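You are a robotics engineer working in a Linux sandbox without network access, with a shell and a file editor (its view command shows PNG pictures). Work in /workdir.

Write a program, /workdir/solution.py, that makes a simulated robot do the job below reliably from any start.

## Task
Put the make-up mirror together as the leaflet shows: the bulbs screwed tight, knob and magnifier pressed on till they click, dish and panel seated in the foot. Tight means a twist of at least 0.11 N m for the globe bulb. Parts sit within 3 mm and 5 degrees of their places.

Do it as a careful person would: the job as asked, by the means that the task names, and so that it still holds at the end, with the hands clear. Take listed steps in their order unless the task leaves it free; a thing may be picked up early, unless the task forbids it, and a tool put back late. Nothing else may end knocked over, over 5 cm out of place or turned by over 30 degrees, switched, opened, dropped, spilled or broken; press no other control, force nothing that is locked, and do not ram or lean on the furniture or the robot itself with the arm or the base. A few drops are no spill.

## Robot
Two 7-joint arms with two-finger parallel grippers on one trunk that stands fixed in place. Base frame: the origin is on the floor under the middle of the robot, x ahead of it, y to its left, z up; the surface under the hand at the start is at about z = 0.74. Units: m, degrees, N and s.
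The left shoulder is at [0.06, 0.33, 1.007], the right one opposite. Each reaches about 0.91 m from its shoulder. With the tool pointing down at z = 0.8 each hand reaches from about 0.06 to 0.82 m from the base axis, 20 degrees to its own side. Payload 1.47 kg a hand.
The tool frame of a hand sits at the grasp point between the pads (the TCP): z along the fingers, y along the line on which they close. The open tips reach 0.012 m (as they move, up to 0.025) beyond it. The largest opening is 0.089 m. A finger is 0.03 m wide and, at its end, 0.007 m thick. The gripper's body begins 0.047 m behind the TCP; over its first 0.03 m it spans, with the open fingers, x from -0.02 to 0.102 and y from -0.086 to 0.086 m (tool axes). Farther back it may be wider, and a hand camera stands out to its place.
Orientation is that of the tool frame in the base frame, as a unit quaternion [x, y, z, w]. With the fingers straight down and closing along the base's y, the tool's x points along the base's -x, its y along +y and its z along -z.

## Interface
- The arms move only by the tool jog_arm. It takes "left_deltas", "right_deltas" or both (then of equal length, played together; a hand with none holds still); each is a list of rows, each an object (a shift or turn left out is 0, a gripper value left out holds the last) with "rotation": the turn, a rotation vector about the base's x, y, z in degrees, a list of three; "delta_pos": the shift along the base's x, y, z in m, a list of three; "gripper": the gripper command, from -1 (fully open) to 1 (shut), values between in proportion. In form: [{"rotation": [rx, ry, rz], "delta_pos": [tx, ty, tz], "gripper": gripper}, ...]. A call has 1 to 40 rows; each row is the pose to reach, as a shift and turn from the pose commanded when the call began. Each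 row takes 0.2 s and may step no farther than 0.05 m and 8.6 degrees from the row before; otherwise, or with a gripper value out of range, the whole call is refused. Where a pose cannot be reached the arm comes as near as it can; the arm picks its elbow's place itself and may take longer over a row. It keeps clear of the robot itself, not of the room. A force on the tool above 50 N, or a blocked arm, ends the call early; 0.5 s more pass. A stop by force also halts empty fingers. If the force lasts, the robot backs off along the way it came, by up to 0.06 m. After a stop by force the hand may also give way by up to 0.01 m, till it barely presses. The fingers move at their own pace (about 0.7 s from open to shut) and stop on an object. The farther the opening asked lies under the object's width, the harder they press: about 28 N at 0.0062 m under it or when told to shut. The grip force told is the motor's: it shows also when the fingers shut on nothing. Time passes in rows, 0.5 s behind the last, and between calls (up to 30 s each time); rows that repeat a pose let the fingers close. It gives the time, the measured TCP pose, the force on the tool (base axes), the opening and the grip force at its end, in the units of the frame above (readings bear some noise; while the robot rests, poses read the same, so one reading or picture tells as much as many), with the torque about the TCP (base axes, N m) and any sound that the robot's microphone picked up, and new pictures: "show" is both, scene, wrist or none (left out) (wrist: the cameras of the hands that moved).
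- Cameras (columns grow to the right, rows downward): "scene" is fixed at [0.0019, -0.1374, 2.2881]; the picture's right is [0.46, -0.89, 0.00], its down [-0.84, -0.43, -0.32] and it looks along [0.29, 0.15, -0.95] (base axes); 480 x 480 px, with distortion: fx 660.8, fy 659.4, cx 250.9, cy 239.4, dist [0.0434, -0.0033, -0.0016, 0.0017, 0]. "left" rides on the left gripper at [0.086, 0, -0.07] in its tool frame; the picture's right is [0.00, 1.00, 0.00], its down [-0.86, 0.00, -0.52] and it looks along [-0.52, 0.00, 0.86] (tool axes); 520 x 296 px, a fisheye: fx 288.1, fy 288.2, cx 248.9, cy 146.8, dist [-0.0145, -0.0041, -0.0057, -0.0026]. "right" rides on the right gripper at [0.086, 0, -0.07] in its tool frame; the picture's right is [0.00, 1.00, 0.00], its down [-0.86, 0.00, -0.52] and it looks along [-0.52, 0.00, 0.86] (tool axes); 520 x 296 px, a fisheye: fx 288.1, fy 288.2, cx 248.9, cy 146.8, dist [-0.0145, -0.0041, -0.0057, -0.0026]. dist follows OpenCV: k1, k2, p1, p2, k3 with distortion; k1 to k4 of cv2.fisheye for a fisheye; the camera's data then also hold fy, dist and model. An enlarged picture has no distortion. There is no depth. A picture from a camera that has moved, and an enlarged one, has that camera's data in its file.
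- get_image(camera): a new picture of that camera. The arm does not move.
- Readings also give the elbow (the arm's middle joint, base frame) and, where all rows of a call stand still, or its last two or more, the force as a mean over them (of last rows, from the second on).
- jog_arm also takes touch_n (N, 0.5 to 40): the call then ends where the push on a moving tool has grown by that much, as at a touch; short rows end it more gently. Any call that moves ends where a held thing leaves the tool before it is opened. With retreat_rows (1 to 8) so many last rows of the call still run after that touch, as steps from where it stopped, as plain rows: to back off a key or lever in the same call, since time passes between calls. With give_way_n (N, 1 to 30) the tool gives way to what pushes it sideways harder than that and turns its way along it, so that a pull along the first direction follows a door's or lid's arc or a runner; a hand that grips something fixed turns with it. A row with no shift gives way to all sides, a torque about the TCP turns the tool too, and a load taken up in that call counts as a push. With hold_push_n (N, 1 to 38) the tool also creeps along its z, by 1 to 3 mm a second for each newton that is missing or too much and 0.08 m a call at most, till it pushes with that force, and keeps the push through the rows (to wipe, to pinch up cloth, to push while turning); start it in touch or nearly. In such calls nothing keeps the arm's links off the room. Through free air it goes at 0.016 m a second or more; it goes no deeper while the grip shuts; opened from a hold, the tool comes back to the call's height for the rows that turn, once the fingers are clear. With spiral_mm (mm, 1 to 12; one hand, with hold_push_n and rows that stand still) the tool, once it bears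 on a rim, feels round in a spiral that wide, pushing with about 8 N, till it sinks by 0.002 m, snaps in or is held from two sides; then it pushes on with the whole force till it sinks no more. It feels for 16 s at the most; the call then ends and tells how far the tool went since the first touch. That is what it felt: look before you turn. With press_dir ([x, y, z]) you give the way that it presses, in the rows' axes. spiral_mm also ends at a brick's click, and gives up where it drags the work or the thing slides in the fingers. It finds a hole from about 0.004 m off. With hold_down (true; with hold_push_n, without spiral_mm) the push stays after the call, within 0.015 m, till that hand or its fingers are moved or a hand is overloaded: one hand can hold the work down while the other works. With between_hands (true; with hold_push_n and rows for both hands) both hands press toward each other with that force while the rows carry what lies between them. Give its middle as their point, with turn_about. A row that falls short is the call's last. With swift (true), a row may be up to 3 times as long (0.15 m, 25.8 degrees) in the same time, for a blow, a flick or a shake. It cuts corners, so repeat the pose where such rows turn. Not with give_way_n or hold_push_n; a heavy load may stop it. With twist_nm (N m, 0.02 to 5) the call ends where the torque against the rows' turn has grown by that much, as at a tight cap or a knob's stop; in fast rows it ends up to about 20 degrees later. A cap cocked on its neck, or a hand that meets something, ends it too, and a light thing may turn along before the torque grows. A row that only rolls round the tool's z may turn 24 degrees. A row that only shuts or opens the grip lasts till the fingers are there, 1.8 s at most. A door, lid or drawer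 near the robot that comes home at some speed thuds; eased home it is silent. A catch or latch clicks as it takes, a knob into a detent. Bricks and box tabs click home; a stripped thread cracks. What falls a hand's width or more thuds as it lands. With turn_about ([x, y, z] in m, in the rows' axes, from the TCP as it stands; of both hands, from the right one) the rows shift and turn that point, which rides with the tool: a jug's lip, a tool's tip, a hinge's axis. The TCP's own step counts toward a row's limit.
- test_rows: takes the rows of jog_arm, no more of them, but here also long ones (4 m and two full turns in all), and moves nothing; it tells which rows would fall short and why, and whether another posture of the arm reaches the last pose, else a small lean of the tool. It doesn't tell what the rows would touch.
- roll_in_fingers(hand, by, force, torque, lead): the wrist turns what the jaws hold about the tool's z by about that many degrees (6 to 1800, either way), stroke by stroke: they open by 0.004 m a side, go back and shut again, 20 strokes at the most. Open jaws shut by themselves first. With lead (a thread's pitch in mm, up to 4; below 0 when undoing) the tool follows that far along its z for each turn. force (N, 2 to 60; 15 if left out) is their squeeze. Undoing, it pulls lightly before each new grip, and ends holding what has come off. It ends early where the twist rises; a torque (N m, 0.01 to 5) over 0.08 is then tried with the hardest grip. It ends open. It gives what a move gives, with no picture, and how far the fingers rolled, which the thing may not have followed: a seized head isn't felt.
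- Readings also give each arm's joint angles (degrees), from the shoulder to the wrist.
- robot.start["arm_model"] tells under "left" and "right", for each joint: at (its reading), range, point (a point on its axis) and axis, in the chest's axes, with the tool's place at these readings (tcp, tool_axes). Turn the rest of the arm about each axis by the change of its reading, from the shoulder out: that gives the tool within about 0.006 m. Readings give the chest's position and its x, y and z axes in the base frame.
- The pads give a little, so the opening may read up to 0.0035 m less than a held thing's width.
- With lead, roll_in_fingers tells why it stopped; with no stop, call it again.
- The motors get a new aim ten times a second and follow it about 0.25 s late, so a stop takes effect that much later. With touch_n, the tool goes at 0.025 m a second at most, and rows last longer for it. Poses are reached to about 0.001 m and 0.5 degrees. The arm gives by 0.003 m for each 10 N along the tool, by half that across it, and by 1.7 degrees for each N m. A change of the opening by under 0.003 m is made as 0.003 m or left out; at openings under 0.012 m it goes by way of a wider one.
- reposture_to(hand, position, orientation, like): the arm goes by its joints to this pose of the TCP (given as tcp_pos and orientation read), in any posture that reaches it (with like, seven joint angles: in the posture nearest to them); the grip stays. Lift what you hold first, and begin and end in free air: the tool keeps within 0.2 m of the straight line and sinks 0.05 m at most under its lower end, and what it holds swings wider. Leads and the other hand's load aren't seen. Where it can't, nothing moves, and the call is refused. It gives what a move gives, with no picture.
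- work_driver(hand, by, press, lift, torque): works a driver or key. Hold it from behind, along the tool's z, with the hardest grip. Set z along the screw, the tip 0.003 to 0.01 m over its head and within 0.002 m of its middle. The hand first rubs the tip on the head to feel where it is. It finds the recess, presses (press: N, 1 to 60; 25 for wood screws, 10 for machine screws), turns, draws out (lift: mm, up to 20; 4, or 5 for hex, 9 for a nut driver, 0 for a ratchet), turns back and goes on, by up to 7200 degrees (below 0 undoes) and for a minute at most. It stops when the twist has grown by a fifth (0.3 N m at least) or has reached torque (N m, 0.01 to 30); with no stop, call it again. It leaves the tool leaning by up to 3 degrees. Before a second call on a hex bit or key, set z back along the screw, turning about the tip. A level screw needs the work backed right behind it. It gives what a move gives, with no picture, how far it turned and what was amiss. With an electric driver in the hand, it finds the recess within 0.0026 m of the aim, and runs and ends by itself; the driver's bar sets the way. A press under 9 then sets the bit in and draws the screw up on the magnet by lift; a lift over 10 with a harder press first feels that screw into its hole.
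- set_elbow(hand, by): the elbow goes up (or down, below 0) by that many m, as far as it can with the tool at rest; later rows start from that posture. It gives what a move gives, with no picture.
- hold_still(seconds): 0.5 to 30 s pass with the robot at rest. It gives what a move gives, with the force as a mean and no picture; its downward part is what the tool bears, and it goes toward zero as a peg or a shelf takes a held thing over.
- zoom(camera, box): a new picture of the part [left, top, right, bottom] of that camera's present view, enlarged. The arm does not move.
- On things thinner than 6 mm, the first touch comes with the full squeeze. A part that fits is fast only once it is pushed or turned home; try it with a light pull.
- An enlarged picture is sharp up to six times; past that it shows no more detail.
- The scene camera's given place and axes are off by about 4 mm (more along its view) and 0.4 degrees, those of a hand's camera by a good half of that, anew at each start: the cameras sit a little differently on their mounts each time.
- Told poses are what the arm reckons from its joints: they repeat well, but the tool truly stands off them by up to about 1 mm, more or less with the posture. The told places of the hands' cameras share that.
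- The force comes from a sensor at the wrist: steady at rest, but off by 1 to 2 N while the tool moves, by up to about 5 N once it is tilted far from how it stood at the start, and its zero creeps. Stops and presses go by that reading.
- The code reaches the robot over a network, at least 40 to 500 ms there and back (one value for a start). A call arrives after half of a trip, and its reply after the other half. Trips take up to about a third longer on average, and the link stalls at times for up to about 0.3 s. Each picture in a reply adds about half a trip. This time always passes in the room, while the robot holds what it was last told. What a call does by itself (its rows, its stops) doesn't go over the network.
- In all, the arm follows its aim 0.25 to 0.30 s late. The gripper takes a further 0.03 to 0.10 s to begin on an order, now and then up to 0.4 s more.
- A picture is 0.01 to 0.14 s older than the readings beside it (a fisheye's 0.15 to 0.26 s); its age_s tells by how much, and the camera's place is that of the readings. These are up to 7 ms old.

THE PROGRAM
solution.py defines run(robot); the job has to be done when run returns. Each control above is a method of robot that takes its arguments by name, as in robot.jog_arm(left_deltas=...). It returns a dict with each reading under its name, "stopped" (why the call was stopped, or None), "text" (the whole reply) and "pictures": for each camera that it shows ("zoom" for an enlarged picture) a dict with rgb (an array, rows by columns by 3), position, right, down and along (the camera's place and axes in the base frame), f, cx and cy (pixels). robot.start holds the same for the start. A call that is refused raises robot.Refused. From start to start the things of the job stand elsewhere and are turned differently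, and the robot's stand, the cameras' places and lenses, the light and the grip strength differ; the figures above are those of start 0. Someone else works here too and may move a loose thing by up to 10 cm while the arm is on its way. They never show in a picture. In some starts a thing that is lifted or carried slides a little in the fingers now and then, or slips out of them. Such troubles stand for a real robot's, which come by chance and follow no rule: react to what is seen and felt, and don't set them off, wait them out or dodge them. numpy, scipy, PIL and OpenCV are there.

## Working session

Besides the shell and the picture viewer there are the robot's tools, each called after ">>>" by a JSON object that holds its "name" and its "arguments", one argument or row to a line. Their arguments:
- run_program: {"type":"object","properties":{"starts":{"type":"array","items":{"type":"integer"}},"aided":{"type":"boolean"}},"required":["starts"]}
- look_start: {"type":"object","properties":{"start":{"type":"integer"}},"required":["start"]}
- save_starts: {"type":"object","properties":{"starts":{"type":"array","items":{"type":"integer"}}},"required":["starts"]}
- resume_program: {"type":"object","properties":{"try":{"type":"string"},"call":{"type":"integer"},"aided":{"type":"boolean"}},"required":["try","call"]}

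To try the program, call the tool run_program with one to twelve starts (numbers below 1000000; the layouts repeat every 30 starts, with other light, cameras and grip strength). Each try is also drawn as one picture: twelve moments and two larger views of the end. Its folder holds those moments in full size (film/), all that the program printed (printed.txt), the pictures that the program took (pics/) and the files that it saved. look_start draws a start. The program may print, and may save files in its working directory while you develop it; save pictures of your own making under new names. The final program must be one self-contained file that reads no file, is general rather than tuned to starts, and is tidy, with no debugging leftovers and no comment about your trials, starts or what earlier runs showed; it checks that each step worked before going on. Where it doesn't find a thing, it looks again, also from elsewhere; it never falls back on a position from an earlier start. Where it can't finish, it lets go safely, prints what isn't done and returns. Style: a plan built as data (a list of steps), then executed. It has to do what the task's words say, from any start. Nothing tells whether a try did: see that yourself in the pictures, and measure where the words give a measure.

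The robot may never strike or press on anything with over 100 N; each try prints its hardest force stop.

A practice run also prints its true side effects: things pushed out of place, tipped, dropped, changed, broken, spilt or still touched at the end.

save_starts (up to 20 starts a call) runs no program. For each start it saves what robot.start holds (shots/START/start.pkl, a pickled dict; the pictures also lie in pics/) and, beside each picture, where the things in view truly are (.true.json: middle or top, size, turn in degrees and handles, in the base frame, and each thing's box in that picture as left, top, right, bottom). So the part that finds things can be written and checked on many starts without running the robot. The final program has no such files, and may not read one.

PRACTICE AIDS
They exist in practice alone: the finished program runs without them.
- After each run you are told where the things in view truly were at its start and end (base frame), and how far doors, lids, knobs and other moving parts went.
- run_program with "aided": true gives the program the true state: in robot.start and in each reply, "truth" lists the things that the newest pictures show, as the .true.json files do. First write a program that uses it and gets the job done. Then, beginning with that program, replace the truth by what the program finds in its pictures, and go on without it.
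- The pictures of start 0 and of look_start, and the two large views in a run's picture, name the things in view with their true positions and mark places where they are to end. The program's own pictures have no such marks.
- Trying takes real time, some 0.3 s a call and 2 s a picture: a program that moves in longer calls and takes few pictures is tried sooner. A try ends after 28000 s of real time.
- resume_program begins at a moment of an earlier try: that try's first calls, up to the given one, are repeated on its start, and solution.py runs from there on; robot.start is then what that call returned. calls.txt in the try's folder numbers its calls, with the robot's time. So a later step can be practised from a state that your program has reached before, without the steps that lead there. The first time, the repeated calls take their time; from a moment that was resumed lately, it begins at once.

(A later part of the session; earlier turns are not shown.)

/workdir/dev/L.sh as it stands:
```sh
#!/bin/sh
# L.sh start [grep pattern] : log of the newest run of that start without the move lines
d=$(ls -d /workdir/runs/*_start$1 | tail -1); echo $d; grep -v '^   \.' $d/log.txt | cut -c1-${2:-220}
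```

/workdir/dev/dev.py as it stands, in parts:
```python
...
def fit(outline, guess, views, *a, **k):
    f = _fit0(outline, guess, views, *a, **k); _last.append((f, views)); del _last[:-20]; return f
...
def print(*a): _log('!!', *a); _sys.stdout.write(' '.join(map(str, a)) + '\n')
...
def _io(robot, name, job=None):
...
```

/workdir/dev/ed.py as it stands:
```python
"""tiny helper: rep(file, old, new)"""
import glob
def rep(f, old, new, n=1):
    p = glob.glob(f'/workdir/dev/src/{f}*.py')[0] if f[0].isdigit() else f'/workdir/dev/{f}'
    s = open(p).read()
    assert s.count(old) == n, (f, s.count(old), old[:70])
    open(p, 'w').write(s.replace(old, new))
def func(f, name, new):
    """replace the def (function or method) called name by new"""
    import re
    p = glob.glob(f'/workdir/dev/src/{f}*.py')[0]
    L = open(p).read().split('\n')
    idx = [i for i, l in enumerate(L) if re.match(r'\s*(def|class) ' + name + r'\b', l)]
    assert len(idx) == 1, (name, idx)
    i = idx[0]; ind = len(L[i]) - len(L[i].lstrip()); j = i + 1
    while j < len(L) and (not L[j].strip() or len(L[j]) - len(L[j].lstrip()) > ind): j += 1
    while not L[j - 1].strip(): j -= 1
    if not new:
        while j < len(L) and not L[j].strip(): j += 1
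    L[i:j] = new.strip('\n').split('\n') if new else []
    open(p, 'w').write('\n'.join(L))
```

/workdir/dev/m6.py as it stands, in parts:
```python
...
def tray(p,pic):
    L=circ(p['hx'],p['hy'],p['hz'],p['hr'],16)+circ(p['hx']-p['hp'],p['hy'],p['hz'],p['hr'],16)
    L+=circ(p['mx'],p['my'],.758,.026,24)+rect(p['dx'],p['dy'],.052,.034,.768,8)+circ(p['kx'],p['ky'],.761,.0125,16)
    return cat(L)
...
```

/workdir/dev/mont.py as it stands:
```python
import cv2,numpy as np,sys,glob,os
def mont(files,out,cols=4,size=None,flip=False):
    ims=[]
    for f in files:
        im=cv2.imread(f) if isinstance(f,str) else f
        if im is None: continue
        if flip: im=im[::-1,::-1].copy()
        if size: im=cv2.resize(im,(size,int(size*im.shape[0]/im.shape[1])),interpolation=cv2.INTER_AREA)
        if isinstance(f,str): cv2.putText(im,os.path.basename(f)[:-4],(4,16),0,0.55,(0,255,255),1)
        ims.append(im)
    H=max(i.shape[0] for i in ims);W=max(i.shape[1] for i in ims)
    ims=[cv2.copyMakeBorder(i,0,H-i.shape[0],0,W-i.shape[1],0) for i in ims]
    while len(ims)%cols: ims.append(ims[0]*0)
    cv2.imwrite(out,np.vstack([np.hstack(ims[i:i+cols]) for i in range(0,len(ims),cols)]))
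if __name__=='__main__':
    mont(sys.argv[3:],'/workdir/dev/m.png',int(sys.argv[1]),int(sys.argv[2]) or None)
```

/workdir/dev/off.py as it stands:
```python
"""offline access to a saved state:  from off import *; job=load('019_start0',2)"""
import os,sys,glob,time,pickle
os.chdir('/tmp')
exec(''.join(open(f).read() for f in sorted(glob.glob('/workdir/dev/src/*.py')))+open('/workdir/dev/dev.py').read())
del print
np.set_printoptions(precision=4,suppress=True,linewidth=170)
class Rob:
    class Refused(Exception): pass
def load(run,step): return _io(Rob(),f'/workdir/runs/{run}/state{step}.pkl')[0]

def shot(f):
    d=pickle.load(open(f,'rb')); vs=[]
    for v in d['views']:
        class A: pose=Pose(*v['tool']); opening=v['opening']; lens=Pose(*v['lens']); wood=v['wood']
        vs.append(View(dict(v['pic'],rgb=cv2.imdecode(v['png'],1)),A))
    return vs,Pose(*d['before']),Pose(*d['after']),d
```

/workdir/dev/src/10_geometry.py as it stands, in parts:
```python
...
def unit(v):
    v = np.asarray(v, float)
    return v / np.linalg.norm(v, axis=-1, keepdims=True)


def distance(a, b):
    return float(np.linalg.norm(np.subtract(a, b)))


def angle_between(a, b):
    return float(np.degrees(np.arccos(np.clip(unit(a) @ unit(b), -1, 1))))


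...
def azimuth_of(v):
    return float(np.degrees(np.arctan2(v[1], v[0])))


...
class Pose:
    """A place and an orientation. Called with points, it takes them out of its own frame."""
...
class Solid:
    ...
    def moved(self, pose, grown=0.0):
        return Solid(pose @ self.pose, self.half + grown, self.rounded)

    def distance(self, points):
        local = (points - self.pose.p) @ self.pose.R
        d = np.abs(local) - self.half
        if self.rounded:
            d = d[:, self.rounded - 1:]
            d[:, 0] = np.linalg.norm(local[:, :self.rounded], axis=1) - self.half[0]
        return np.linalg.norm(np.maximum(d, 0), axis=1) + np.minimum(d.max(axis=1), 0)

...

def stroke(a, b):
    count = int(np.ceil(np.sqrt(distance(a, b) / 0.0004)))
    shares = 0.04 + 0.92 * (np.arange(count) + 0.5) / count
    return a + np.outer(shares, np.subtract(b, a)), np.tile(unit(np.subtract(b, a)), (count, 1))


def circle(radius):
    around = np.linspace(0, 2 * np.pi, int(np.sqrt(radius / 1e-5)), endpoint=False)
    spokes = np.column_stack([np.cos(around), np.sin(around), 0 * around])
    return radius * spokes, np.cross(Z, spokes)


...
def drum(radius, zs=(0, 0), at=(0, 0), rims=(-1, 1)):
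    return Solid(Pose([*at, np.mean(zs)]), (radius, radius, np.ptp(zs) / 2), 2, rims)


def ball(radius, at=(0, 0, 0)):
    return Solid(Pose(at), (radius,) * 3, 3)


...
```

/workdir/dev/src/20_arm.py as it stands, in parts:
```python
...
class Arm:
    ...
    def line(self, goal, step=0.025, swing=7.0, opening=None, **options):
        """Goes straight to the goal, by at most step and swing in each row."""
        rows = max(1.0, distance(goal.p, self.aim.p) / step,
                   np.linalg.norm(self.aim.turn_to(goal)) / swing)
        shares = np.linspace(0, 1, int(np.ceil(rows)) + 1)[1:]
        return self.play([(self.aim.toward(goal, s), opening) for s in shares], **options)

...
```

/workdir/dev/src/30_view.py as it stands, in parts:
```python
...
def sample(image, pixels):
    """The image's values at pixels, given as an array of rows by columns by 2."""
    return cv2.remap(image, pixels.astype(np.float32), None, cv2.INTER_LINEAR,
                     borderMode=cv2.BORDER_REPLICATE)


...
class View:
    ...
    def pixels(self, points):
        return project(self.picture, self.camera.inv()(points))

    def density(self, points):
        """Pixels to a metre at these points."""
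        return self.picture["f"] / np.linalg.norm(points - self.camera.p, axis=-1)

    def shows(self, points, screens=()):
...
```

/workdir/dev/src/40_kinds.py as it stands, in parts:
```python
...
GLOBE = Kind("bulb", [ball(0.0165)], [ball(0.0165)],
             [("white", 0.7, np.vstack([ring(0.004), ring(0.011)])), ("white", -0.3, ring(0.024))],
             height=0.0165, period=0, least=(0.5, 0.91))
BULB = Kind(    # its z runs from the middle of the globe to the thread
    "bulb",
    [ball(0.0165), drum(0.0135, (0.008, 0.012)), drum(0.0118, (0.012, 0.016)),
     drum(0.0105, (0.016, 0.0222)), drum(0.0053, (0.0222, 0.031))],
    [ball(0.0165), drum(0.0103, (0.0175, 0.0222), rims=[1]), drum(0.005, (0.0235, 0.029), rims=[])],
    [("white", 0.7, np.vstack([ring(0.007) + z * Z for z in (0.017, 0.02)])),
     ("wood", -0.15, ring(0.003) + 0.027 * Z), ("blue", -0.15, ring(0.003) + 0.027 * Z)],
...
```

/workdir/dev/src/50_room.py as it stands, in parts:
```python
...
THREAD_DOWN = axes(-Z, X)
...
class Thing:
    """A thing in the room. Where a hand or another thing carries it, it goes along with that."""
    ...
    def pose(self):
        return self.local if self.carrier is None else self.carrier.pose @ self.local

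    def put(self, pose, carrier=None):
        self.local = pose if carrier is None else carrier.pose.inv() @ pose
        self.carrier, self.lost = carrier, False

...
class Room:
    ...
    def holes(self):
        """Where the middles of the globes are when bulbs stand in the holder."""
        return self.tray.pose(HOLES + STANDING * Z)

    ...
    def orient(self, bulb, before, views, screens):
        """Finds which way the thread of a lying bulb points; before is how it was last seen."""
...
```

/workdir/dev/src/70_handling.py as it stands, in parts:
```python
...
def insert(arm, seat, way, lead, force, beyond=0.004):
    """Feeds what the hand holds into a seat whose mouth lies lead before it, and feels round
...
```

>>> {"name": "run_program", "arguments": {
  "starts": [1,2,3,4]
}}

```text
start 1: the program ran to its end; ended at 291 s after 182 calls; force stops 0; side effects: vm panel is still touched; vm bulb2 is still touched; picture: runs/024_start1/film.png
truly, at the start (base frame, m): mirror foot middle [0.459, 0.134, 0.762], turned 82.0 degrees; mirror panel middle [0.381, 0.404, 0.782], turned -76.0 degrees; pink ring dish middle [0.549, -0.167, 0.756], turned 111.0 degrees; globe bulb middle [0.383, -0.066, 0.771], turned 98.0 degrees; globe bulb middle [0.445, -0.058, 0.771], turned 98.0 degrees; globe bulb middle [0.506, -0.05, 0.771], turned 98.0 degrees; globe bulb middle [0.485, -0.204, 0.76], turned 96.0 degrees; globe bulb middle [0.55, -0.27, 0.756], turned -100.0 degrees; globe bulb middle [0.371, -0.216, 0.758], turned 85.0 degrees; dimmer knob middle [0.384, -0.194, 0.752], turned 97.0 degrees; round magnifier middle [0.483, -0.301, 0.747], turned 172.0 degrees; blue parts tray middle [0.454, -0.129, 0.749], turned -82.0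 degrees; mirror leaflet middle [0.791, 0.174, 0.873], turned -93.0 degrees; foam mirror rest middle [0.395, 0.408, 0.755], turned -76.0 degrees
truly, at the end (base frame, m): mirror foot middle [0.495, 0.163, 0.762], turned -70.0 degrees; mirror panel middle [0.505, 0.166, 0.882], turned -70.0 degrees; pink ring dish middle [0.454, 0.187, 0.78], turned 110.0 degrees; globe bulb middle [0.383, -0.066, 0.771], turned 98.0 degrees; globe bulb middle [0.445, -0.058, 0.771], turned 98.0 degrees; globe bulb middle [0.505, -0.05, 0.837], turned 97.0 degrees; globe bulb middle [0.469, -0.193, 0.761], turned 146.0 degrees; globe bulb middle [0.55, -0.27, 0.756], turned -100.0 degrees; globe bulb middle [0.368, -0.216, 0.758], turned 90.0 degrees; dimmer knob middle [0.479, 0.119, 0.785], turned 117.0 degrees; round magnifier middle [0.483, -0.301, 0.747], turned 172.0 degrees; blue parts tray middle [0.454, -0.129, 0.749], turned -82.0 degrees; mirror leaflet middle [0.791, 0.174, 0.873], turned -93.0 degrees; foam mirror rest middle [0.394, 0.408, 0.755], turned -76.0 degrees
screw in bulb 1: reposture_to was refused: it found no way there; nothing moved
screw in bulb 1: reposture_to was refused: it found no way there; nothing moved
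screw in bulb 1: reposture_to was refused: it found no way there; nothing moved
screw in bulb 1: reposture_to was refused: it found no way there; nothing moved
screw in bulb 1: reposture_to was refused: it found no way there; nothing moved
Not done: screw in bulb 1; screw in bulb 2; screw in bulb 3; screw in bulb 4; screw in bulb 5; screw in bulb 6; put the magnifier on its peg; press the magnifier till it clicks

start 2: the program ran to its end; ended at 1076 s after 531 calls; force stops 0; side effects: vm panel is still touched; picture: runs/024_start2/film.png
truly, at the start (base frame, m): mirror foot middle [0.415, 0.155, 0.762], turned 173.0 degrees; mirror panel middle [0.425, 0.371, 0.782], turned -92.0 degrees; pink ring dish middle [0.543, -0.112, 0.752], turned 103.0 degrees; globe bulb middle [0.325, -0.035, 0.771], turned 87.0 degrees; globe bulb middle [0.387, -0.038, 0.771], turned 87.0 degrees; globe bulb middle [0.449, -0.042, 0.771], turned 87.0 degrees; globe bulb middle [0.357, -0.171, 0.76], turned -80.0 degrees; globe bulb middle [0.334, -0.273, 0.756], turned 136.0 degrees; globe bulb middle [0.383, -0.096, 0.771], turned -109.0 degrees; dimmer knob middle [0.302, -0.162, 0.752], turned 87.0 degrees; round magnifier middle [0.446, -0.17, 0.751], turned 87.0 degrees; blue parts tray middle [0.383, -0.11, 0.749], turned -93.0 degrees; mirror leaflet middle [0.715, 0.177, 0.873], turned -96.0 degrees; foam mirror rest middle [0.439, 0.37, 0.755], turned -92.0 degrees
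truly, at the end (base frame, m): mirror foot middle [0.524, 0.133, 0.762], turned -90.0 degrees; mirror panel middle [0.535, 0.133, 0.882], turned -90.0 degrees; pink ring dish middle [0.494, 0.169, 0.78], turned -90.0 degrees; globe bulb middle [0.516, 0.219, 0.976], turned 90.0 degrees; globe bulb middle [0.514, 0.047, 0.976], turned 90.0 degrees; globe bulb middle [0.516, 0.219, 0.896], turned 90.0 degrees; globe bulb middle [0.376, -0.168, 0.761], turned 5.0 degrees; globe bulb middle [0.334, -0.273, 0.756], turned 136.0 degrees; globe bulb middle [0.514, 0.047, 0.896], turned -90.0 degrees; dimmer knob middle [0.494, 0.097, 0.785], turned 116.0 degrees; round magnifier middle [0.446, -0.17, 0.751], turned 87.0 degrees; blue parts tray middle [0.383, -0.11, 0.749], turned -93.0 degrees; mirror leaflet middle [0.715, 0.177, 0.873], turned -96.0 degrees; foam mirror rest middle [0.438, 0.371, 0.755], turned -92.0 degrees
screw in bulb 5: the bulb is not where it was
screw in bulb 5: the bulb lies otherwise than it did
screw in bulb 5: the bulb lies otherwise than it did
screw in bulb 5: the bulb lies otherwise than it did
screw in bulb 5: the bulb lies otherwise than it did
Not done: screw in bulb 5; screw in bulb 6; put the magnifier on its peg; press the magnifier till it clicks

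start 3: the program ran to its end; ended at 176 s after 133 calls; force stops 0; side effects: vm dish is still touched; picture: runs/024_start3/film.png
truly, at the start (base frame, m): mirror foot middle [0.46, 0.117, 0.762], turned -131.0 degrees; mirror panel middle [0.535, 0.366, 0.782], turned -87.0 degrees; pink ring dish middle [0.606, -0.258, 0.752], turned -158.0 degrees; globe bulb middle [0.436, -0.053, 0.771], turned 90.0 degrees; globe bulb middle [0.498, -0.053, 0.771], turned 90.0 degrees; globe bulb middle [0.56, -0.053, 0.771], turned 90.0 degrees; globe bulb middle [0.637, -0.18, 0.756], turned 96.0 degrees; globe bulb middle [0.568, -0.154, 0.76], turned 158.0 degrees; globe bulb middle [0.47, -0.184, 0.76], turned -8.0 degrees; dimmer knob middle [0.42, -0.181, 0.752], turned 90.0 degrees; round magnifier middle [0.48, -0.296, 0.747], turned 15.0 degrees; blue parts tray middle [0.498, -0.125, 0.749], turned -90.0 degrees; mirror leaflet middle [0.82, 0.099, 0.873], turned -98.0 degrees
truly, at the end (base frame, m): mirror foot middle [0.62, 0.132, 0.762], turned -90.0 degrees; mirror panel middle [0.535, 0.366, 0.782], turned -87.0 degrees; pink ring dish middle [0.588, 0.167, 0.81], turned -90.0 degrees; globe bulb middle [0.436, -0.053, 0.771], turned 90.0 degrees; globe bulb middle [0.498, -0.053, 0.771], turned 90.0 degrees; globe bulb middle [0.56, -0.053, 0.771], turned 90.0 degrees; globe bulb middle [0.637, -0.18, 0.756], turned 96.0 degrees; globe bulb middle [0.57, -0.143, 0.76], turned 80.0 degrees; globe bulb middle [0.476, -0.165, 0.761], turned 71.0 degrees; dimmer knob middle [0.59, 0.096, 0.785], turned 90.0 degrees; round magnifier middle [0.48, -0.296, 0.747], turned 15.0 degrees; mirror leaflet middle [0.82, 0.099, 0.873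], turned -98.0 degrees; blue parts tray middle [0.498, -0.125, 0.749], turned -90.0 degrees
seat the dish: the right hand fell short of a pose
seat the dish: reposture_to was refused: it found no way there; nothing moved
seat the dish: reposture_to was refused: it found no way there; nothing moved
seat the dish: reposture_to was refused: it found no way there; nothing moved
seat the dish: reposture_to was refused: it found no way there; nothing moved
Not done: seat the dish; seat the panel; steady the mirror; screw in bulb 1; screw in bulb 2; screw in bulb 3; screw in bulb 4; screw in bulb 5; screw in bulb 6; put the magnifier on its peg; press the magnifier till it clicks

start 4: the program ran to its end; ended at 716 s after 416 calls; force stops 0; side effects: vm panel is still touched; vm bulb3 is still touched; picture: runs/024_start4/film.png
truly, at the start (base frame, m): mirror foot middle [0.463, 0.131, 0.762], turned -73.0 degrees; mirror panel middle [0.424, 0.408, 0.782], turned -108.0 degrees; pink ring dish middle [0.573, -0.257, 0.752], turned 58.0 degrees; globe bulb middle [0.386, -0.053, 0.771], turned 90.0 degrees; globe bulb middle [0.448, -0.053, 0.771], turned 90.0 degrees; globe bulb middle [0.51, -0.053, 0.771], turned 90.0 degrees; globe bulb middle [0.619, -0.069, 0.754], turned -33.0 degrees; globe bulb middle [0.417, -0.171, 0.761], turned -92.0 degrees; globe bulb middle [0.424, -0.319, 0.757], turned 69.0 degrees; dimmer knob middle [0.37, -0.181, 0.752], turned 90.0 degrees; round magnifier middle [0.514, -0.181, 0.751], turned 90.0 degrees; blue parts tray middle [0.448, -0.125, 0.749], turned -90.0 degrees; mirror leaflet middle [0.764, 0.072, 0.873], turned -80.0 degrees; foam mirror rest middle [0.437, 0.403, 0.755], turned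 -108.0 degrees
truly, at the end (base frame, m): mirror foot middle [0.552, 0.138, 0.762], turned -90.0 degrees; mirror panel middle [0.563, 0.138, 0.882], turned -90.0 degrees; pink ring dish middle [0.523, 0.175, 0.78], turned 90.0 degrees; globe bulb middle [0.544, 0.225, 0.976], turned 89.0 degrees; globe bulb middle [0.544, 0.225, 0.896], turned 90.0 degrees; globe bulb middle [0.544, 0.053, 0.976], turned 90.0 degrees; globe bulb middle [0.606, -0.092, 0.813], turned -33.0 degrees; globe bulb middle [0.416, -0.171, 0.761], turned -92.0 degrees; globe bulb middle [0.424, -0.319, 0.757], turned 69.0 degrees; dimmer knob middle [0.522, 0.102, 0.785], turned 120.0 degrees; round magnifier middle [0.514, -0.181, 0.751], turned 90.0 degrees; blue parts tray middle [0.448, -0.125, 0.749], turned -90.0 degrees; mirror leaflet middle [0.764, 0.072, 0.873], turned -80.0 degrees; foam mirror rest middle [0.437, 0.404, 0.755], turned -108.0 degrees
screw in bulb 4: reposture_to was refused: it found no way there; nothing moved
screw in bulb 4: reposture_to was refused: it found no way there; nothing moved
screw in bulb 4: reposture_to was refused: it found no way there; nothing moved
screw in bulb 4: reposture_to was refused: it found no way there; nothing moved
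screw in bulb 4: reposture_to was refused: it found no way there; nothing moved
Not done: screw in bulb 4; screw in bulb 5; screw in bulb 6; put the magnifier on its peg; press the magnifier till it clicks
```

```bash
cd /workdir/dev; for s in 1 3 4; do echo "--- $s"; L=/workdir/runs/024_start$s/log.txt; grep '== step' $L | tail -1; grep -m1 -B9 -A2 -E 'REFUSED|fell short' $L | cut -c1-330; done; echo; ./L.sh 2 170 | awk '/== step 11/,0'; ls -la --time-style=full-iso /workdir/runs/024_start*/state0.pkl /workdir/runs/024_start*/film.png | cut -c30-
```

```text
--- 1
== step 7 screw in bulb 1 at call 158 260s real 317
   .160 264s r jog [0.5059 -0.0502 0.8597] w0.0468 F [0.1 0.2 -0.5] Tz-0.01 j7 -162 
   .162 269s r jog [0.5059 -0.0505 0.8246] w0.0468 F [0.0 0.3 -0.5] Tz-0.02 j7 -162 {'touch_n': 5}
  look  #163 bulb [0.5066 -0.0500 0.7795] d [0.5 0.4 0.0] rot [-0.00 -0.00 -1.00] m [0.82 0.82] seen [1.00]
   .164 270s r jog [0.5069 -0.0499 0.8248] w0.0468 F [0.0 0.3 -0.2] Tz-0.02 j7 -162 
   .165 274s r jog [0.5067 -0.0497 0.7940] w0.0468 F [0.1 0.4 -0.6] Tz-0.01 j7 -162 {'touch_n': 5}
   .166 275s r jog [0.5066 -0.0498 0.7942] w0.0324 F [0.2 0.3 -0.6] Tz-0.01 j7 -162 
   .167 277s r jog [0.5069 -0.0504 0.8131] w0.0324 F [0.0 0.3 -0.7] Tz-0.01 j7 -162 
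   .168 278s r jog [0.5054 -0.0501 0.8605] w0.0324 F [0.1 0.4 -0.7] Tz-0.01 j7 -162 
  measure  #169 bulb [0.5065 -0.0503 0.8448] d [-1.1 -0.5 1.0] rot [0.00 -0.01 -1.00] m [0.86 0.87 0.87 0.40 0.84 0.91] seen [0.84]
   REFUSED reposture_to was refused: it found no way there; nothing moved
!! screw in bulb 1: reposture_to was refused: it found no way there; nothing moved
  measure  #171 bulb [0.5063 -0.0503 0.8444] d [0.1 -0.1 -0.0] rot [0.01 -0.01 -1.00] m [0.87 0.86 0.86 0.33 0.85 0.88] seen [0.84]
--- 3
== step 4 seat the dish at call 102 140s real 188
   .112 159s r jog [0.6063 -0.2579 0.7728] w0.0520 F [0.0 0.0 0.2] Tz0.02 j7 75 
   .113 160s r jog [0.6060 -0.2581 0.7925] w0.0520 F [0.4 0.0 -0.1] Tz0.01 j7 75 
   .114 162s r jog [0.6067 -0.2571 0.8380] w0.0520 F [-0.1 -0.3 0.0] Tz0.02 j7 75 
  measure  #115 dish [0.6070 -0.2567 0.8293] d [0.1 -0.5 -0.1] rot [-0.3 -1.0 -0.4] m [0.69 0.57 0.69 0.69 0.70 0.57] seen [0.76]
   .116 164s r rep [0.5011 0.0106 0.9852] w0.0520 F [0.1 -0.3 0.2] Tz0.01 [37 15 1 95 -1 68 38] 
   .117 167s r rep [0.5888 0.1681 0.8353] w0.0520 F [-0.5 -0.3 -0.1] Tz0.02 [43 72 2 26 -2 81 44] 
  look  #119 foot [0.6193 0.1318 0.7740] d [0.2 -1.1 -0.0] rot [-0.0 -0.0 -0.5] m [0.97 0.97] seen [0.75]
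  measure  #120 dish [0.5887 0.1680 0.8235] d [-0.9 -0.2 3.3] rot [0.3 5.6 -0.1] m [0.53 0.72 0.72 0.55 0.59 0.54] seen [0.91]
   .121 170s r jog [0.5880 0.1675 0.8344] w0.0520 F [-0.3 -0.2 0.1] Tz0.02 j7 44  right hand out of reach, approached as far as the arm can: row 1 (row 1: the arm is stretched; short by 0.02 m and 5.0 degrees)
!! seat the dish: the right hand fell short of a pose
  measure  #123 dish [0.5873 0.1679 0.8222] d [0.1 0.2 -0.1] rot [0.2 0.0 0.5] m [0.68 0.69 0.68 0.61 0.69 0.69] seen [0.76]
   REFUSED reposture_to was refused: it found no way there; nothing moved
--- 4
== step 10 screw in bulb 4 at call 386 678s real 883
   .396 697s r jog [0.6058 -0.0935 0.8027] w0.0473 F [1.8 0.6 -1.8] Tz0.01 j7 42 {'touch_n': 5}
  look  #397 bulb [0.6155 -0.0757 0.7566] d [0.0 0.1 0.1] rot [0.44 0.83 -0.36] m [0.68 0.71 0.68 0.85 0.62 0.85] seen [1.00]
   .398 698s r jog [0.6056 -0.0937 0.8029] w0.0473 F [2.1 0.7 -1.4] Tz0.01 j7 40 
   .399 702s r jog [0.6114 -0.0827 0.7751] w0.0473 F [1.4 0.6 -1.8] Tz0.01 j7 37 {'touch_n': 5}
   .400 703s r jog [0.6110 -0.0830 0.7753] w0.0319 F [1.7 0.3 -1.7] Tz0.01 j7 37 
   .401 705s r jog [0.6107 -0.0826 0.7954] w0.0319 F [2.0 0.8 -2.1] Tz0.01 j7 40 
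   .402 706s r jog [0.5984 -0.1066 0.8345] w0.0319 F [2.0 0.7 -1.7] Tz0.02 j7 46 
  measure  #403 bulb [0.6030 -0.0992 0.8126] d [-2.3 0.4 2.2] rot [0.44 0.84 -0.31] m [0.73 0.76 0.71 0.72 0.70 0.71] seen [0.80]
  rate stand_up 72 options cost 0.7 0.9s [0.15 0.36 -0.92] [-0.40 -0.83 -0.39]
   REFUSED reposture_to was refused: it found no way there; nothing moved
!! screw in bulb 4: reposture_to was refused: it found no way there; nothing moved
  measure  #405 bulb [0.6032 -0.0990 0.8122] d [-0.3 0.0 0.2] rot [0.46 0.83 -0.31] m [0.77 0.74 0.74 0.73 0.77 0.76] seen [0.80]

== step 11 screw in bulb 5 at call 458 919s real 1218
  rate aim_camera 96 options cost 1.1 0.2s [0.50 -0.47 -0.72] [-0.27 -0.88 0.39]
  look FAIL #461 bulb [0.3583 -0.1636 0.7605] d [0.0 0.0 0.0] rot [0.08 -1.00 -0.03] m [0.33 0.11] seen [1.00]
!! screw in bulb 5: the bulb is not where it was
  look  #466 bulb [0.3781 -0.1604 0.7605] d [-0.0 0.9 -0.0] rot [0.06 -1.00 0.07] m [0.71 0.71 0.71 0.90 0.78 0.80] seen [1.00]
  stock 2s wall -0.502 bulb [0.378 -0.160 0.760] -86
  rate aim_camera 48 options cost 1.4 0.3s [0.06 0.66 -0.75] [-0.96 -0.16 -0.22]
  rate aim_camera 48 options cost 1.2 0.2s [0.43 0.23 -0.87] [-0.90 0.11 -0.42]
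  measure  #475 panel [0.5304 0.1329 0.8963] d [1.6 0.3 0.2] rot [-0.2 0.3 -0.3] m [0.80 0.80 0.80 0.23 0.28] seen [0.61]
  rate aim_camera 96 options cost 0.5 0.2s [0.23 -0.37 -0.90] [-0.73 -0.67 0.09]
  look  #478 bulb [0.3771 -0.1596 0.7605] d [-0.9 0.8 -0.0] rot [0.04 -1.00 0.04] m [0.72 0.71 0.72 0.74 0.82 0.74] seen [1.00]
  rate take 126 options cost 4.4 0.3s [0.03 -0.81 -0.58] [0.02 -0.58 0.81]
  look  #483 bulb [0.3763 -0.1595 0.7615] d [-0.8 0.1 1.0] rot [0.03 -0.95 -0.31] m [0.26 0.69 0.68 0.69 0.74 0.70] seen [1.00]
!! screw in bulb 5: the bulb lies otherwise than it did
  rate aim_camera 48 options cost 1.2 0.2s [0.07 0.65 -0.75] [-0.96 -0.16 -0.23]
  rate aim_camera 48 options cost 1.1 0.2s [0.43 0.23 -0.87] [-0.90 0.11 -0.42]
  measure  #492 panel [0.5302 0.1326 0.8967] d [-0.2 -0.3 0.4] rot [0.0 0.1 -0.0] m [0.82 0.82 0.82 0.26 0.27] seen [0.62]
  rate aim_camera 96 options cost 0.5 0.1s [0.23 -0.38 -0.90] [-0.74 -0.67 0.10]
  look  #495 bulb [0.3768 -0.1594 0.7605] d [0.6 0.1 -1.0] rot [0.43 -0.80 -0.42] m [0.71 0.71 0.71 0.74 0.82 0.56] seen [1.00]
  rate take 207 options cost 3.3 0.2s [0.34 -0.63 -0.70] [0.33 -0.62 0.71]
  look  #499 bulb [0.3760 -0.1595 0.7615] d [-0.8 -0.0 1.0] rot [0.04 -0.99 0.11] m [0.68 0.68 0.71 0.77 0.72 0.69] seen [1.00]
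!! screw in bulb 5: the bulb lies otherwise than it did
  rate aim_camera 48 options cost 1.0 0.1s [0.07 0.65 -0.75] [-0.96 -0.16 -0.23]
  rate aim_camera 48 options cost 1.1 0.2s [0.43 0.22 -0.87] [-0.90 0.11 -0.42]
  measure  #508 panel [0.5306 0.1329 0.8965] d [0.4 0.3 -0.2] rot [-0.1 0.0 0.1] m [0.82 0.82 0.82 0.24 0.28] seen [0.61]
  rate aim_camera 96 options cost 0.5 0.1s [0.23 -0.38 -0.90] [-0.74 -0.67 0.10]
  look  #511 bulb [0.3769 -0.1597 0.7605] d [0.9 -0.2 -1.0] rot [0.03 -0.99 0.11] m [0.71 0.72 0.71 0.74 0.80 0.78] seen [1.00]
  rate take 99 options cost 4.4 0.2s [0.02 -0.85 -0.53] [0.02 -0.53 0.85]
  look  #515 bulb [0.3762 -0.1595 0.7614] d [-0.8 0.2 0.9] rot [0.03 -0.96 -0.27] m [0.32 0.70 0.71 0.73 0.74 0.73] seen [1.00]
!! screw in bulb 5: the bulb lies otherwise than it did
  rate aim_camera 48 options cost 1.3 0.2s [0.07 0.65 -0.75] [-0.96 -0.16 -0.22]
  rate aim_camera 48 options cost 1.1 0.2s [0.43 0.23 -0.87] [-0.90 0.11 -0.42]
  measure  #524 panel [0.5304 0.1326 0.8966] d [-0.2 -0.3 0.1] rot [0.0 -0.0 -0.1] m [0.82 0.82 0.82 0.26 0.28] seen [0.62]
  rate aim_camera 96 options cost 0.5 0.1s [0.23 -0.38 -0.90] [-0.74 -0.67 0.10]
  look  #527 bulb [0.3769 -0.1592 0.7605] d [0.8 0.3 -0.9] rot [0.43 -0.80 -0.42] m [0.70 0.71 0.70 0.74 0.78 0.79] seen [1.00]
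  rate take 207 options cost 3.3 0.2s [0.33 -0.63 -0.70] [0.33 -0.62 0.71]
  look  #531 bulb [0.3759 -0.1594 0.7619] d [-1.0 -0.2 1.4] rot [0.04 -0.99 0.10] m [0.71 0.22 0.69 0.72 0.79 0.70] seen [1.00]
!! screw in bulb 5: the bulb lies otherwise than it did
!! Not done: screw in bulb 5; screw in bulb 6; put the magnifier on its peg; press the magnifier till it clicks
== end 531 calls 1075s real 1513
592 1970-01-01 00:00:00.000000000 +0000 /workdir/runs/024_start1/film.png
928 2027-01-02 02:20:48.700200179 +0000 /workdir/runs/024_start1/state0.pkl
492 1970-01-01 00:00:00.000000000 +0000 /workdir/runs/024_start2/film.png
949 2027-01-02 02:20:48.852842147 +0000 /workdir/runs/024_start2/state0.pkl
625 1970-01-01 00:00:00.000000000 +0000 /workdir/runs/024_start3/film.png
949 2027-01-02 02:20:49.107451379 +0000 /workdir/runs/024_start3/state0.pkl
787 1970-01-01 00:00:00.000000000 +0000 /workdir/runs/024_start4/film.png
928 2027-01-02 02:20:49.188089897 +0000 /workdir/runs/024_start4/state0.pkl
```

```bash
cd /workdir/dev; R=/workdir/runs/024_start2; python3 mont.py 4 390 $R/v0461_lookFAIL_bulb0.jpg $R/v0478_look_bulb0.jpg $R/v0483_look_bulb0.jpg $R/v0483_look_bulb1.jpg $R/v0495_look_bulb0.jpg $R/v0499_look_bulb1.jpg /workdir/runs/024_start4/v0397_look_bulb0.jpg /workdir/runs/024_start4/v0397_look_bulb1.jpg; ./L.sh 1 200 | awk '/== step 2/,/== step 4/';  ./L.sh 3 200 | awk '/== step 2/,/== step 4/'
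```

```text
== step 2 put the knob on its shaft at call 48 73s real 107
  rate take 1080 options cost 6.3 0.8s [0.00 0.00 -1.00] [-0.71 -0.71 0.00]
  look  #53 knob [0.3844 -0.1946 0.7610] d [-1.2 -0.7 -0.0] rot [0.00 0.00 1.00] m [0.92 0.92] seen [0.52]
  measure  #60 knob [0.3864 -0.1935 0.8254] d [-0.1 -0.4 0.1] rot [0.01 0.01 1.00] m [0.98 0.98 0.98 0.98 0.98 0.98] seen [0.76]
  look  #63 foot [0.4962 0.1635 0.7740] d [0.9 -0.2 -0.0] rot [-0.0 -0.0 -0.1] m [0.96 0.96] seen [0.55]
  measure  #64 knob [0.4796 0.1189 0.8281] d [0.3 -0.0 -0.3] rot [0.00 -0.00 1.00] m [0.94 0.94 0.92 0.37 0.92 0.92] seen [0.85]
  confirm  #72 knob [0.4803 0.1194 0.7950] d [0.0 0.0 0.0] rot [-0.00 -0.00 1.00] m [0.85 0.85] seen [1.00]
== step 3 press the knob till it clicks at call 72 108s real 154
== step 4 seat the dish at call 80 120s real 168
== step 2 put the knob on its shaft at call 70 92s real 124
  rate take 1080 options cost 2.4 0.8s [0.00 0.00 -1.00] [1.00 0.00 0.00]
  look  #75 knob [0.4202 -0.1812 0.7610] d [0.5 -0.4 0.0] rot [-0.00 0.00 1.00] m [0.77 0.77] seen [1.00]
  measure  #82 knob [0.4198 -0.1813 0.8267] d [0.5 0.5 -0.1] rot [-0.01 -0.00 1.00] m [0.93 0.93 0.93 0.25 0.93 0.93] seen [0.82]
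  look  #85 foot [0.6191 0.1330 0.7740] d [-1.4 0.6 -0.0] rot [0.0 0.0 0.3] m [0.89 0.89] seen [0.95]
  measure  #86 knob [0.5907 0.0957 0.8284] d [-0.3 0.0 -0.1] rot [-0.00 0.00 1.00] m [0.95 0.95 0.95 0.29 0.95 0.95] seen [0.76]
  confirm  #94 knob [0.5893 0.0967 0.7950] d [0.0 0.0 0.0] rot [0.00 -0.00 1.00] m [0.84 0.84] seen [1.00]
== step 3 press the knob till it clicks at call 94 128s real 171
== step 4 seat the dish at call 102 140s real 188
```

View /workdir/dev/m.png

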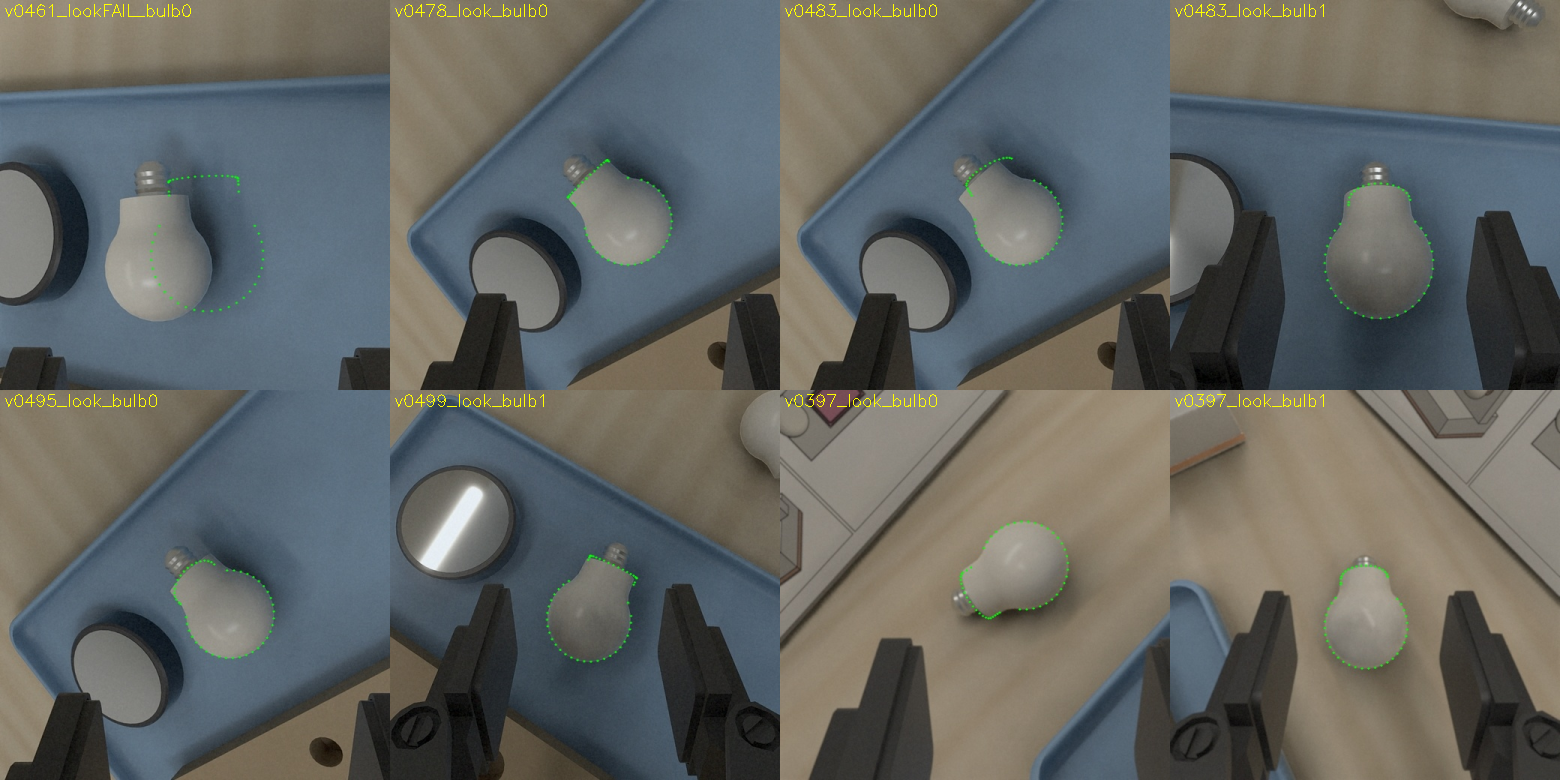

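```bash
cd /workdir/dev; cat > t9.py <<'EOF'
from off import *
ims=[]
for f,k in (('024_start2/p0478_look_bulb.pkl',0),('024_start2/p0499_look_bulb.pkl',1),('023_start0/p0460_look_bulb.pkl',0)):
    vs,b,a,d=shot('/workdir/runs/'+f); v=vs[k]
    g=fit(GLOBE,Pose(a.p),[v],[.003,.003,.002,0,0,0],.002).pose.p
    ray=unit(g-v.camera.p); print('angle',angle_between(ray,a.z))
    ax=unit(a.z-ray*(a.z@ray)); side=np.cross(ray,ax)
    zs=np.arange(-.018,.036,.0001); rs=np.arange(-.019,.019,.0001)
    G=g+rs[:,None,None]*side+zs[None,:,None]*ax
    im=sample(v.rgb,v.pixels(G)); im=(255*(im/im.max())**.8).astype(np.uint8)[...,::-1].copy()
    for z in range(-15,36,5): cv2.line(im,((z+18)*10,0),((z+18)*10,379),(0,255,0),1); cv2.putText(im,str(z),((z+18)*10+2,12),0,.4,(0,255,255))
    for r in range(-15,16,5): cv2.line(im,(0,(r+19)*10),(540,(r+19)*10),(0,255,0),1)
    ims.append(im)
cv2.imwrite('/workdir/dev/m.png',np.hstack(ims))
EOF
python3 t9.py
```

```text
angle 92.97332760286349
angle 94.33630310070676
angle 93.41075718320543
```

View /workdir/dev/m.png

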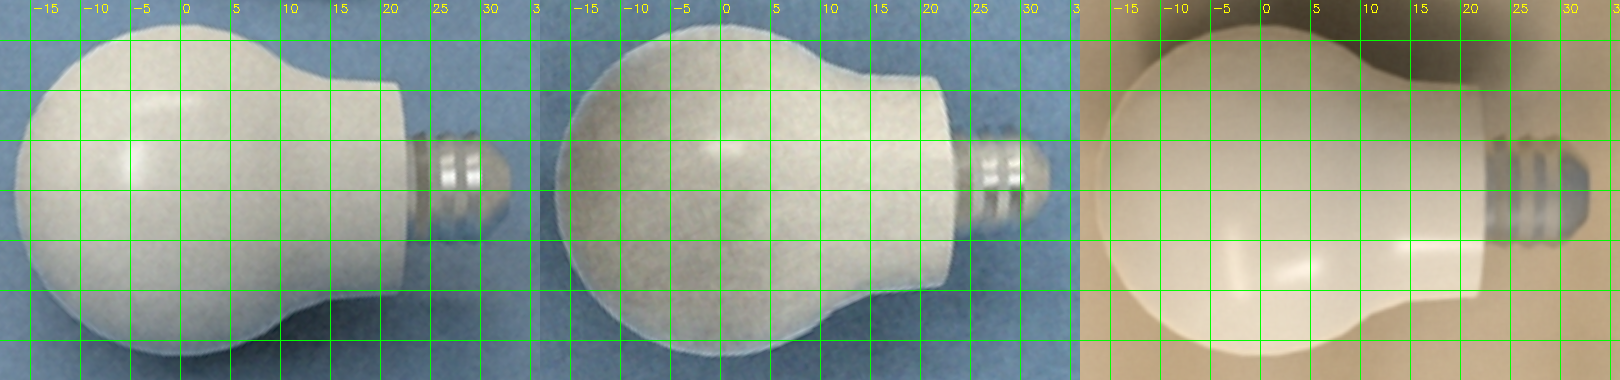

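```bash
cd /workdir/dev; python3 - <<'EOF'
from ed import *
rep('10','''def stroke(a, b):''','''class Spindle:
    """A surface that is turned round the z axis; its profile is rows of z and radius."""

    def __init__(self, *profile):
        corners = np.array(profile)
        self.z = np.arange(corners[0, 0], corners[-1, 0], 0.0009)
        self.radius = np.interp(self.z, *corners.T)
        self.slope = np.gradient(self.radius, self.z)

    def outline(self, eye):
        """Points along its contour as seen from the eye, and their directions."""
        cos = (self.radius + self.slope * (eye[2] - self.z)) / (np.hypot(*eye[:2]) + 1e-9)
        z, radius, slope, cos = np.tile([self.z, self.radius, self.slope, cos], 2)
        around = np.arctan2(eye[1], eye[0]) + np.repeat([-1, 1], len(self.z)) * np.arccos(cos.clip(-1, 1))
        normals = np.column_stack([np.cos(around), np.sin(around), -slope])
        points = np.column_stack([radius[:, None] * normals[:, :2], z])
        return points[abs(cos) < 1], unit(np.cross(normals, points - eye)[abs(cos) < 1])


def stroke(a, b):''')
rep('40','''    [ball(0.0165), drum(0.0135, (0.008, 0.012)), drum(0.0118, (0.012, 0.016)),
     drum(0.0105, (0.016, 0.0222)), drum(0.0053, (0.0222, 0.031))],
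    [ball(0.0165), drum(0.0103, (0.0175, 0.0222), rims=[1]), drum(0.005, (0.0235, 0.029), rims=[])],
''','''    [ball(0.0165), drum(0.0122, (0.008, 0.0116)), drum(0.0112, (0.011, 0.0142)),
     drum(0.0105, (0.014, 0.0219)), drum(0.0054, (0.0219, 0.0298)), drum(0.0027, (0.0298, 0.0326))],
    [ball(0.0165), Spindle((0.0098, 0.0133), (0.011, 0.0124), (0.015, 0.011), (0.0215, 0.0105)),
     drum(0.0105, (0.0219, 0.0219)), Spindle((0.0232, 0.0054), (0.0298, 0.0054), (0.0326, 0.0027)),
     drum(0.0027, (0.0326, 0.0326))],
''')
EOF
cat > t10.py <<'EOF'
from off import *
sys.path.insert(0,'/workdir/dev'); from mont import mont
files=sys.argv[1:]
ims=[]
def ov(v,pose,txt):
    im=(255*(v.rgb[...,::-1]/255)**.7).astype(np.uint8).copy()
    P,T=BULB.outline(v,pose); P=pose(P); P=P[v.shows(P,[b.moved(pose) for b in BULB.body])]
    for p in v.pixels(P): cv2.circle(im,(int(p[0]*16),int(p[1]*16)),14,(0,255,0),-1,cv2.LINE_AA,4)
    c=v.pixels(pose.p).astype(int); r=int(.045*v.density(pose.p))
    im=cv2.resize(cv2.getRectSubPix(im,(2*r,2*r),(float(c[0]),float(c[1]))),(260,260)); cv2.putText(im,txt,(3,14),0,.45,(0,255,255)); return im
for f in files:
    run=f.split('/')[-2]; vs,b,a,d=shot(f)
    st=sorted(glob.glob(f'/workdir/runs/{run}/state*.pkl'),key=lambda s:int(s.split('state')[-1][:-4]))[-1]
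    job=_io(Rob(),st)[0]; room=job.room
    if room.tray.lost or np.linalg.norm(room.holes()-a.p,axis=1).min()<.007 or distance(a.p,b.p)==0: continue
    t=Thing(BULB); t.put(a); t0=time.time(); room.orient(t,THREAD_DOWN,vs,[])
    m=fit(BULB,t.pose,vs,[.001]*3+[1,1,0],.0005).match
    print(run,f[-19:-14],len(vs),t.pose.p,f'az {azimuth_of(t.pose.z):.0f} rise {90-angle_between(t.pose.z,Z):.0f} m {m:.2f} | old az {azimuth_of(a.z):.0f} {90-angle_between(a.z,Z):.0f}  {time.time()-t0:.1f}s')
    ims.append(ov(vs[-1],t.pose,run+f[-19:-14]))
mont(ims[:36],'/workdir/dev/m.png',6)
EOF
python3 t10.py /workdir/runs/023_start0/p*look_bulb.pkl /workdir/runs/024_start*/p*look_bulb.pkl
```

```text
Traceback (most recent call last):
  File "/workdir/dev/t10.py", line 14, in <module>
    job=_io(Rob(),st)[0]; room=job.room
        ^^^
NameError: name '_io' is not defined. Did you forget to import '_io'?
```

```bash
cd /workdir/dev; echo "io=_io" >> off.py; sed -i 's/_io(Rob/io(Rob/' t10.py; python3 t10.py /workdir/runs/023_start0/p*look_bulb.pkl /workdir/runs/024_start*/p*look_bulb.pkl
```

```text
023_start0 p0460 1 [ 0.5465 -0.1369  0.7565] az 176 rise 2 m 0.81 | old az 177 2  0.2s
023_start0 p0465 2 [ 0.5465 -0.1368  0.7564] az 176 rise 1 m 0.79 | old az 176 1  0.3s
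023_start0 p0604 1 [ 0.4392 -0.315   0.7565] az -162 rise 1 m 0.72 | old az -163 2  0.2s
023_start0 p0610 2 [ 0.4392 -0.3148  0.7567] az -161 rise -0 m 0.64 | old az -142 -30  0.3s
023_start0 p0615 1 [ 0.4395 -0.3146  0.7565] az -160 rise 2 m 0.81 | old az -160 3  0.2s
023_start0 p0625 1 [ 0.4387 -0.3148  0.7565] az -161 rise 1 m 0.70 | old az -162 2  0.2s
023_start0 p0628 1 [ 0.4393 -0.3147  0.7565] az -163 rise 2 m 0.72 | old az -164 2  0.2s
023_start0 p0639 1 [ 0.4384 -0.3147  0.7565] az -161 rise 1 m 0.71 | old az -162 2  0.2s
023_start0 p0642 1 [ 0.4392 -0.3149  0.7565] az -162 rise 1 m 0.70 | old az -163 2  0.2s
023_start0 p0653 1 [ 0.4386 -0.3148  0.7565] az -161 rise 1 m 0.72 | old az -161 2  0.2s
023_start0 p0656 1 [ 0.4393 -0.3149  0.7565] az -162 rise 1 m 0.71 | old az -163 2  0.2s
023_start0 p0661 2 [ 0.4393 -0.3145  0.7569] az -161 rise 0 m 0.67 | old az -163 2  0.3s
024_start1 p0023 1 [ 0.3755 -0.2223  0.7605] az 125 rise -29 m 0.85 | old az 126 -17  0.2s
024_start1 p0024 1 [ 0.5514 -0.2627  0.7565] az -101 rise 2 m 0.76 | old az -103 3  0.2s
024_start1 p0025 1 [ 0.4814 -0.211   0.7605] az 57 rise 2 m 0.88 | old az 57 3  0.2s
024_start2 p0023 1 [ 0.3583 -0.1636  0.7605] az -86 rise 1 m 0.78 | old az -85 -2  0.2s
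024_start2 p0024 1 [ 0.3411 -0.2794  0.7565] az 136 rise -0 m 0.80 | old az 134 0  0.2s
024_start2 p0466 1 [ 0.3781 -0.1604  0.7605] az -86 rise 2 m 0.79 | old az -86 4  0.2s
024_start2 p0478 1 [ 0.3771 -0.1596  0.7605] az -71 rise -16 m 0.68 | old az -88 2  0.2s
024_start2 p0483 2 [ 0.3763 -0.1595  0.7615] az -86 rise 0 m 0.70 | old az -88 -18  0.3s
024_start2 p0495 1 [ 0.3768 -0.1594  0.7605] az -73 rise -16 m 0.67 | old az -62 -25  0.2s
024_start2 p0499 2 [ 0.376  -0.1595  0.7615] az -86 rise 1 m 0.77 | old az -88 6  0.3s
024_start2 p0511 1 [ 0.3769 -0.1597  0.7605] az -73 rise -16 m 0.69 | old az -88 6  0.2s
024_start2 p0515 2 [ 0.3762 -0.1595  0.7614] az -86 rise 0 m 0.73 | old az -88 -16  0.3s
024_start2 p0527 1 [ 0.3769 -0.1592  0.7605] az -73 rise -15 m 0.68 | old az -62 -25  0.2s
024_start2 p0531 2 [ 0.3759 -0.1594  0.7619] az -86 rise 1 m 0.81 | old az -88 6  0.3s
024_start3 p0023 1 [ 0.575  -0.1546  0.7605] az 170 rise 1 m 0.83 | old az 170 2  0.2s
024_start3 p0024 1 [ 0.4625 -0.1808  0.7605] az -17 rise -9 m 0.83 | old az -18 -9  0.2s
024_start3 p0050 1 [ 0.6376 -0.1866  0.7565] az 96 rise 1 m 0.80 | old az 96 2  0.2s
024_start4 p0023 1 [ 0.4306 -0.3233  0.7565] az 159 rise 1 m 0.69 | old az 159 2  0.2s
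024_start4 p0024 1 [ 0.4084 -0.1726  0.7605] az -2 rise 2 m 0.83 | old az -2 4  0.2s
024_start4 p0032 1 [ 0.6143 -0.0771  0.7565] az 61 rise -20 m 0.85 | old az 61 -21  0.1s
024_start4 p0390 1 [ 0.6155 -0.0758  0.7565] az 58 rise -23 m 0.81 | old az 60 -21  0.2s
024_start4 p0397 2 [ 0.6155 -0.0757  0.7566] az 61 rise -20 m 0.81 | old az 62 -21  0.3s
```

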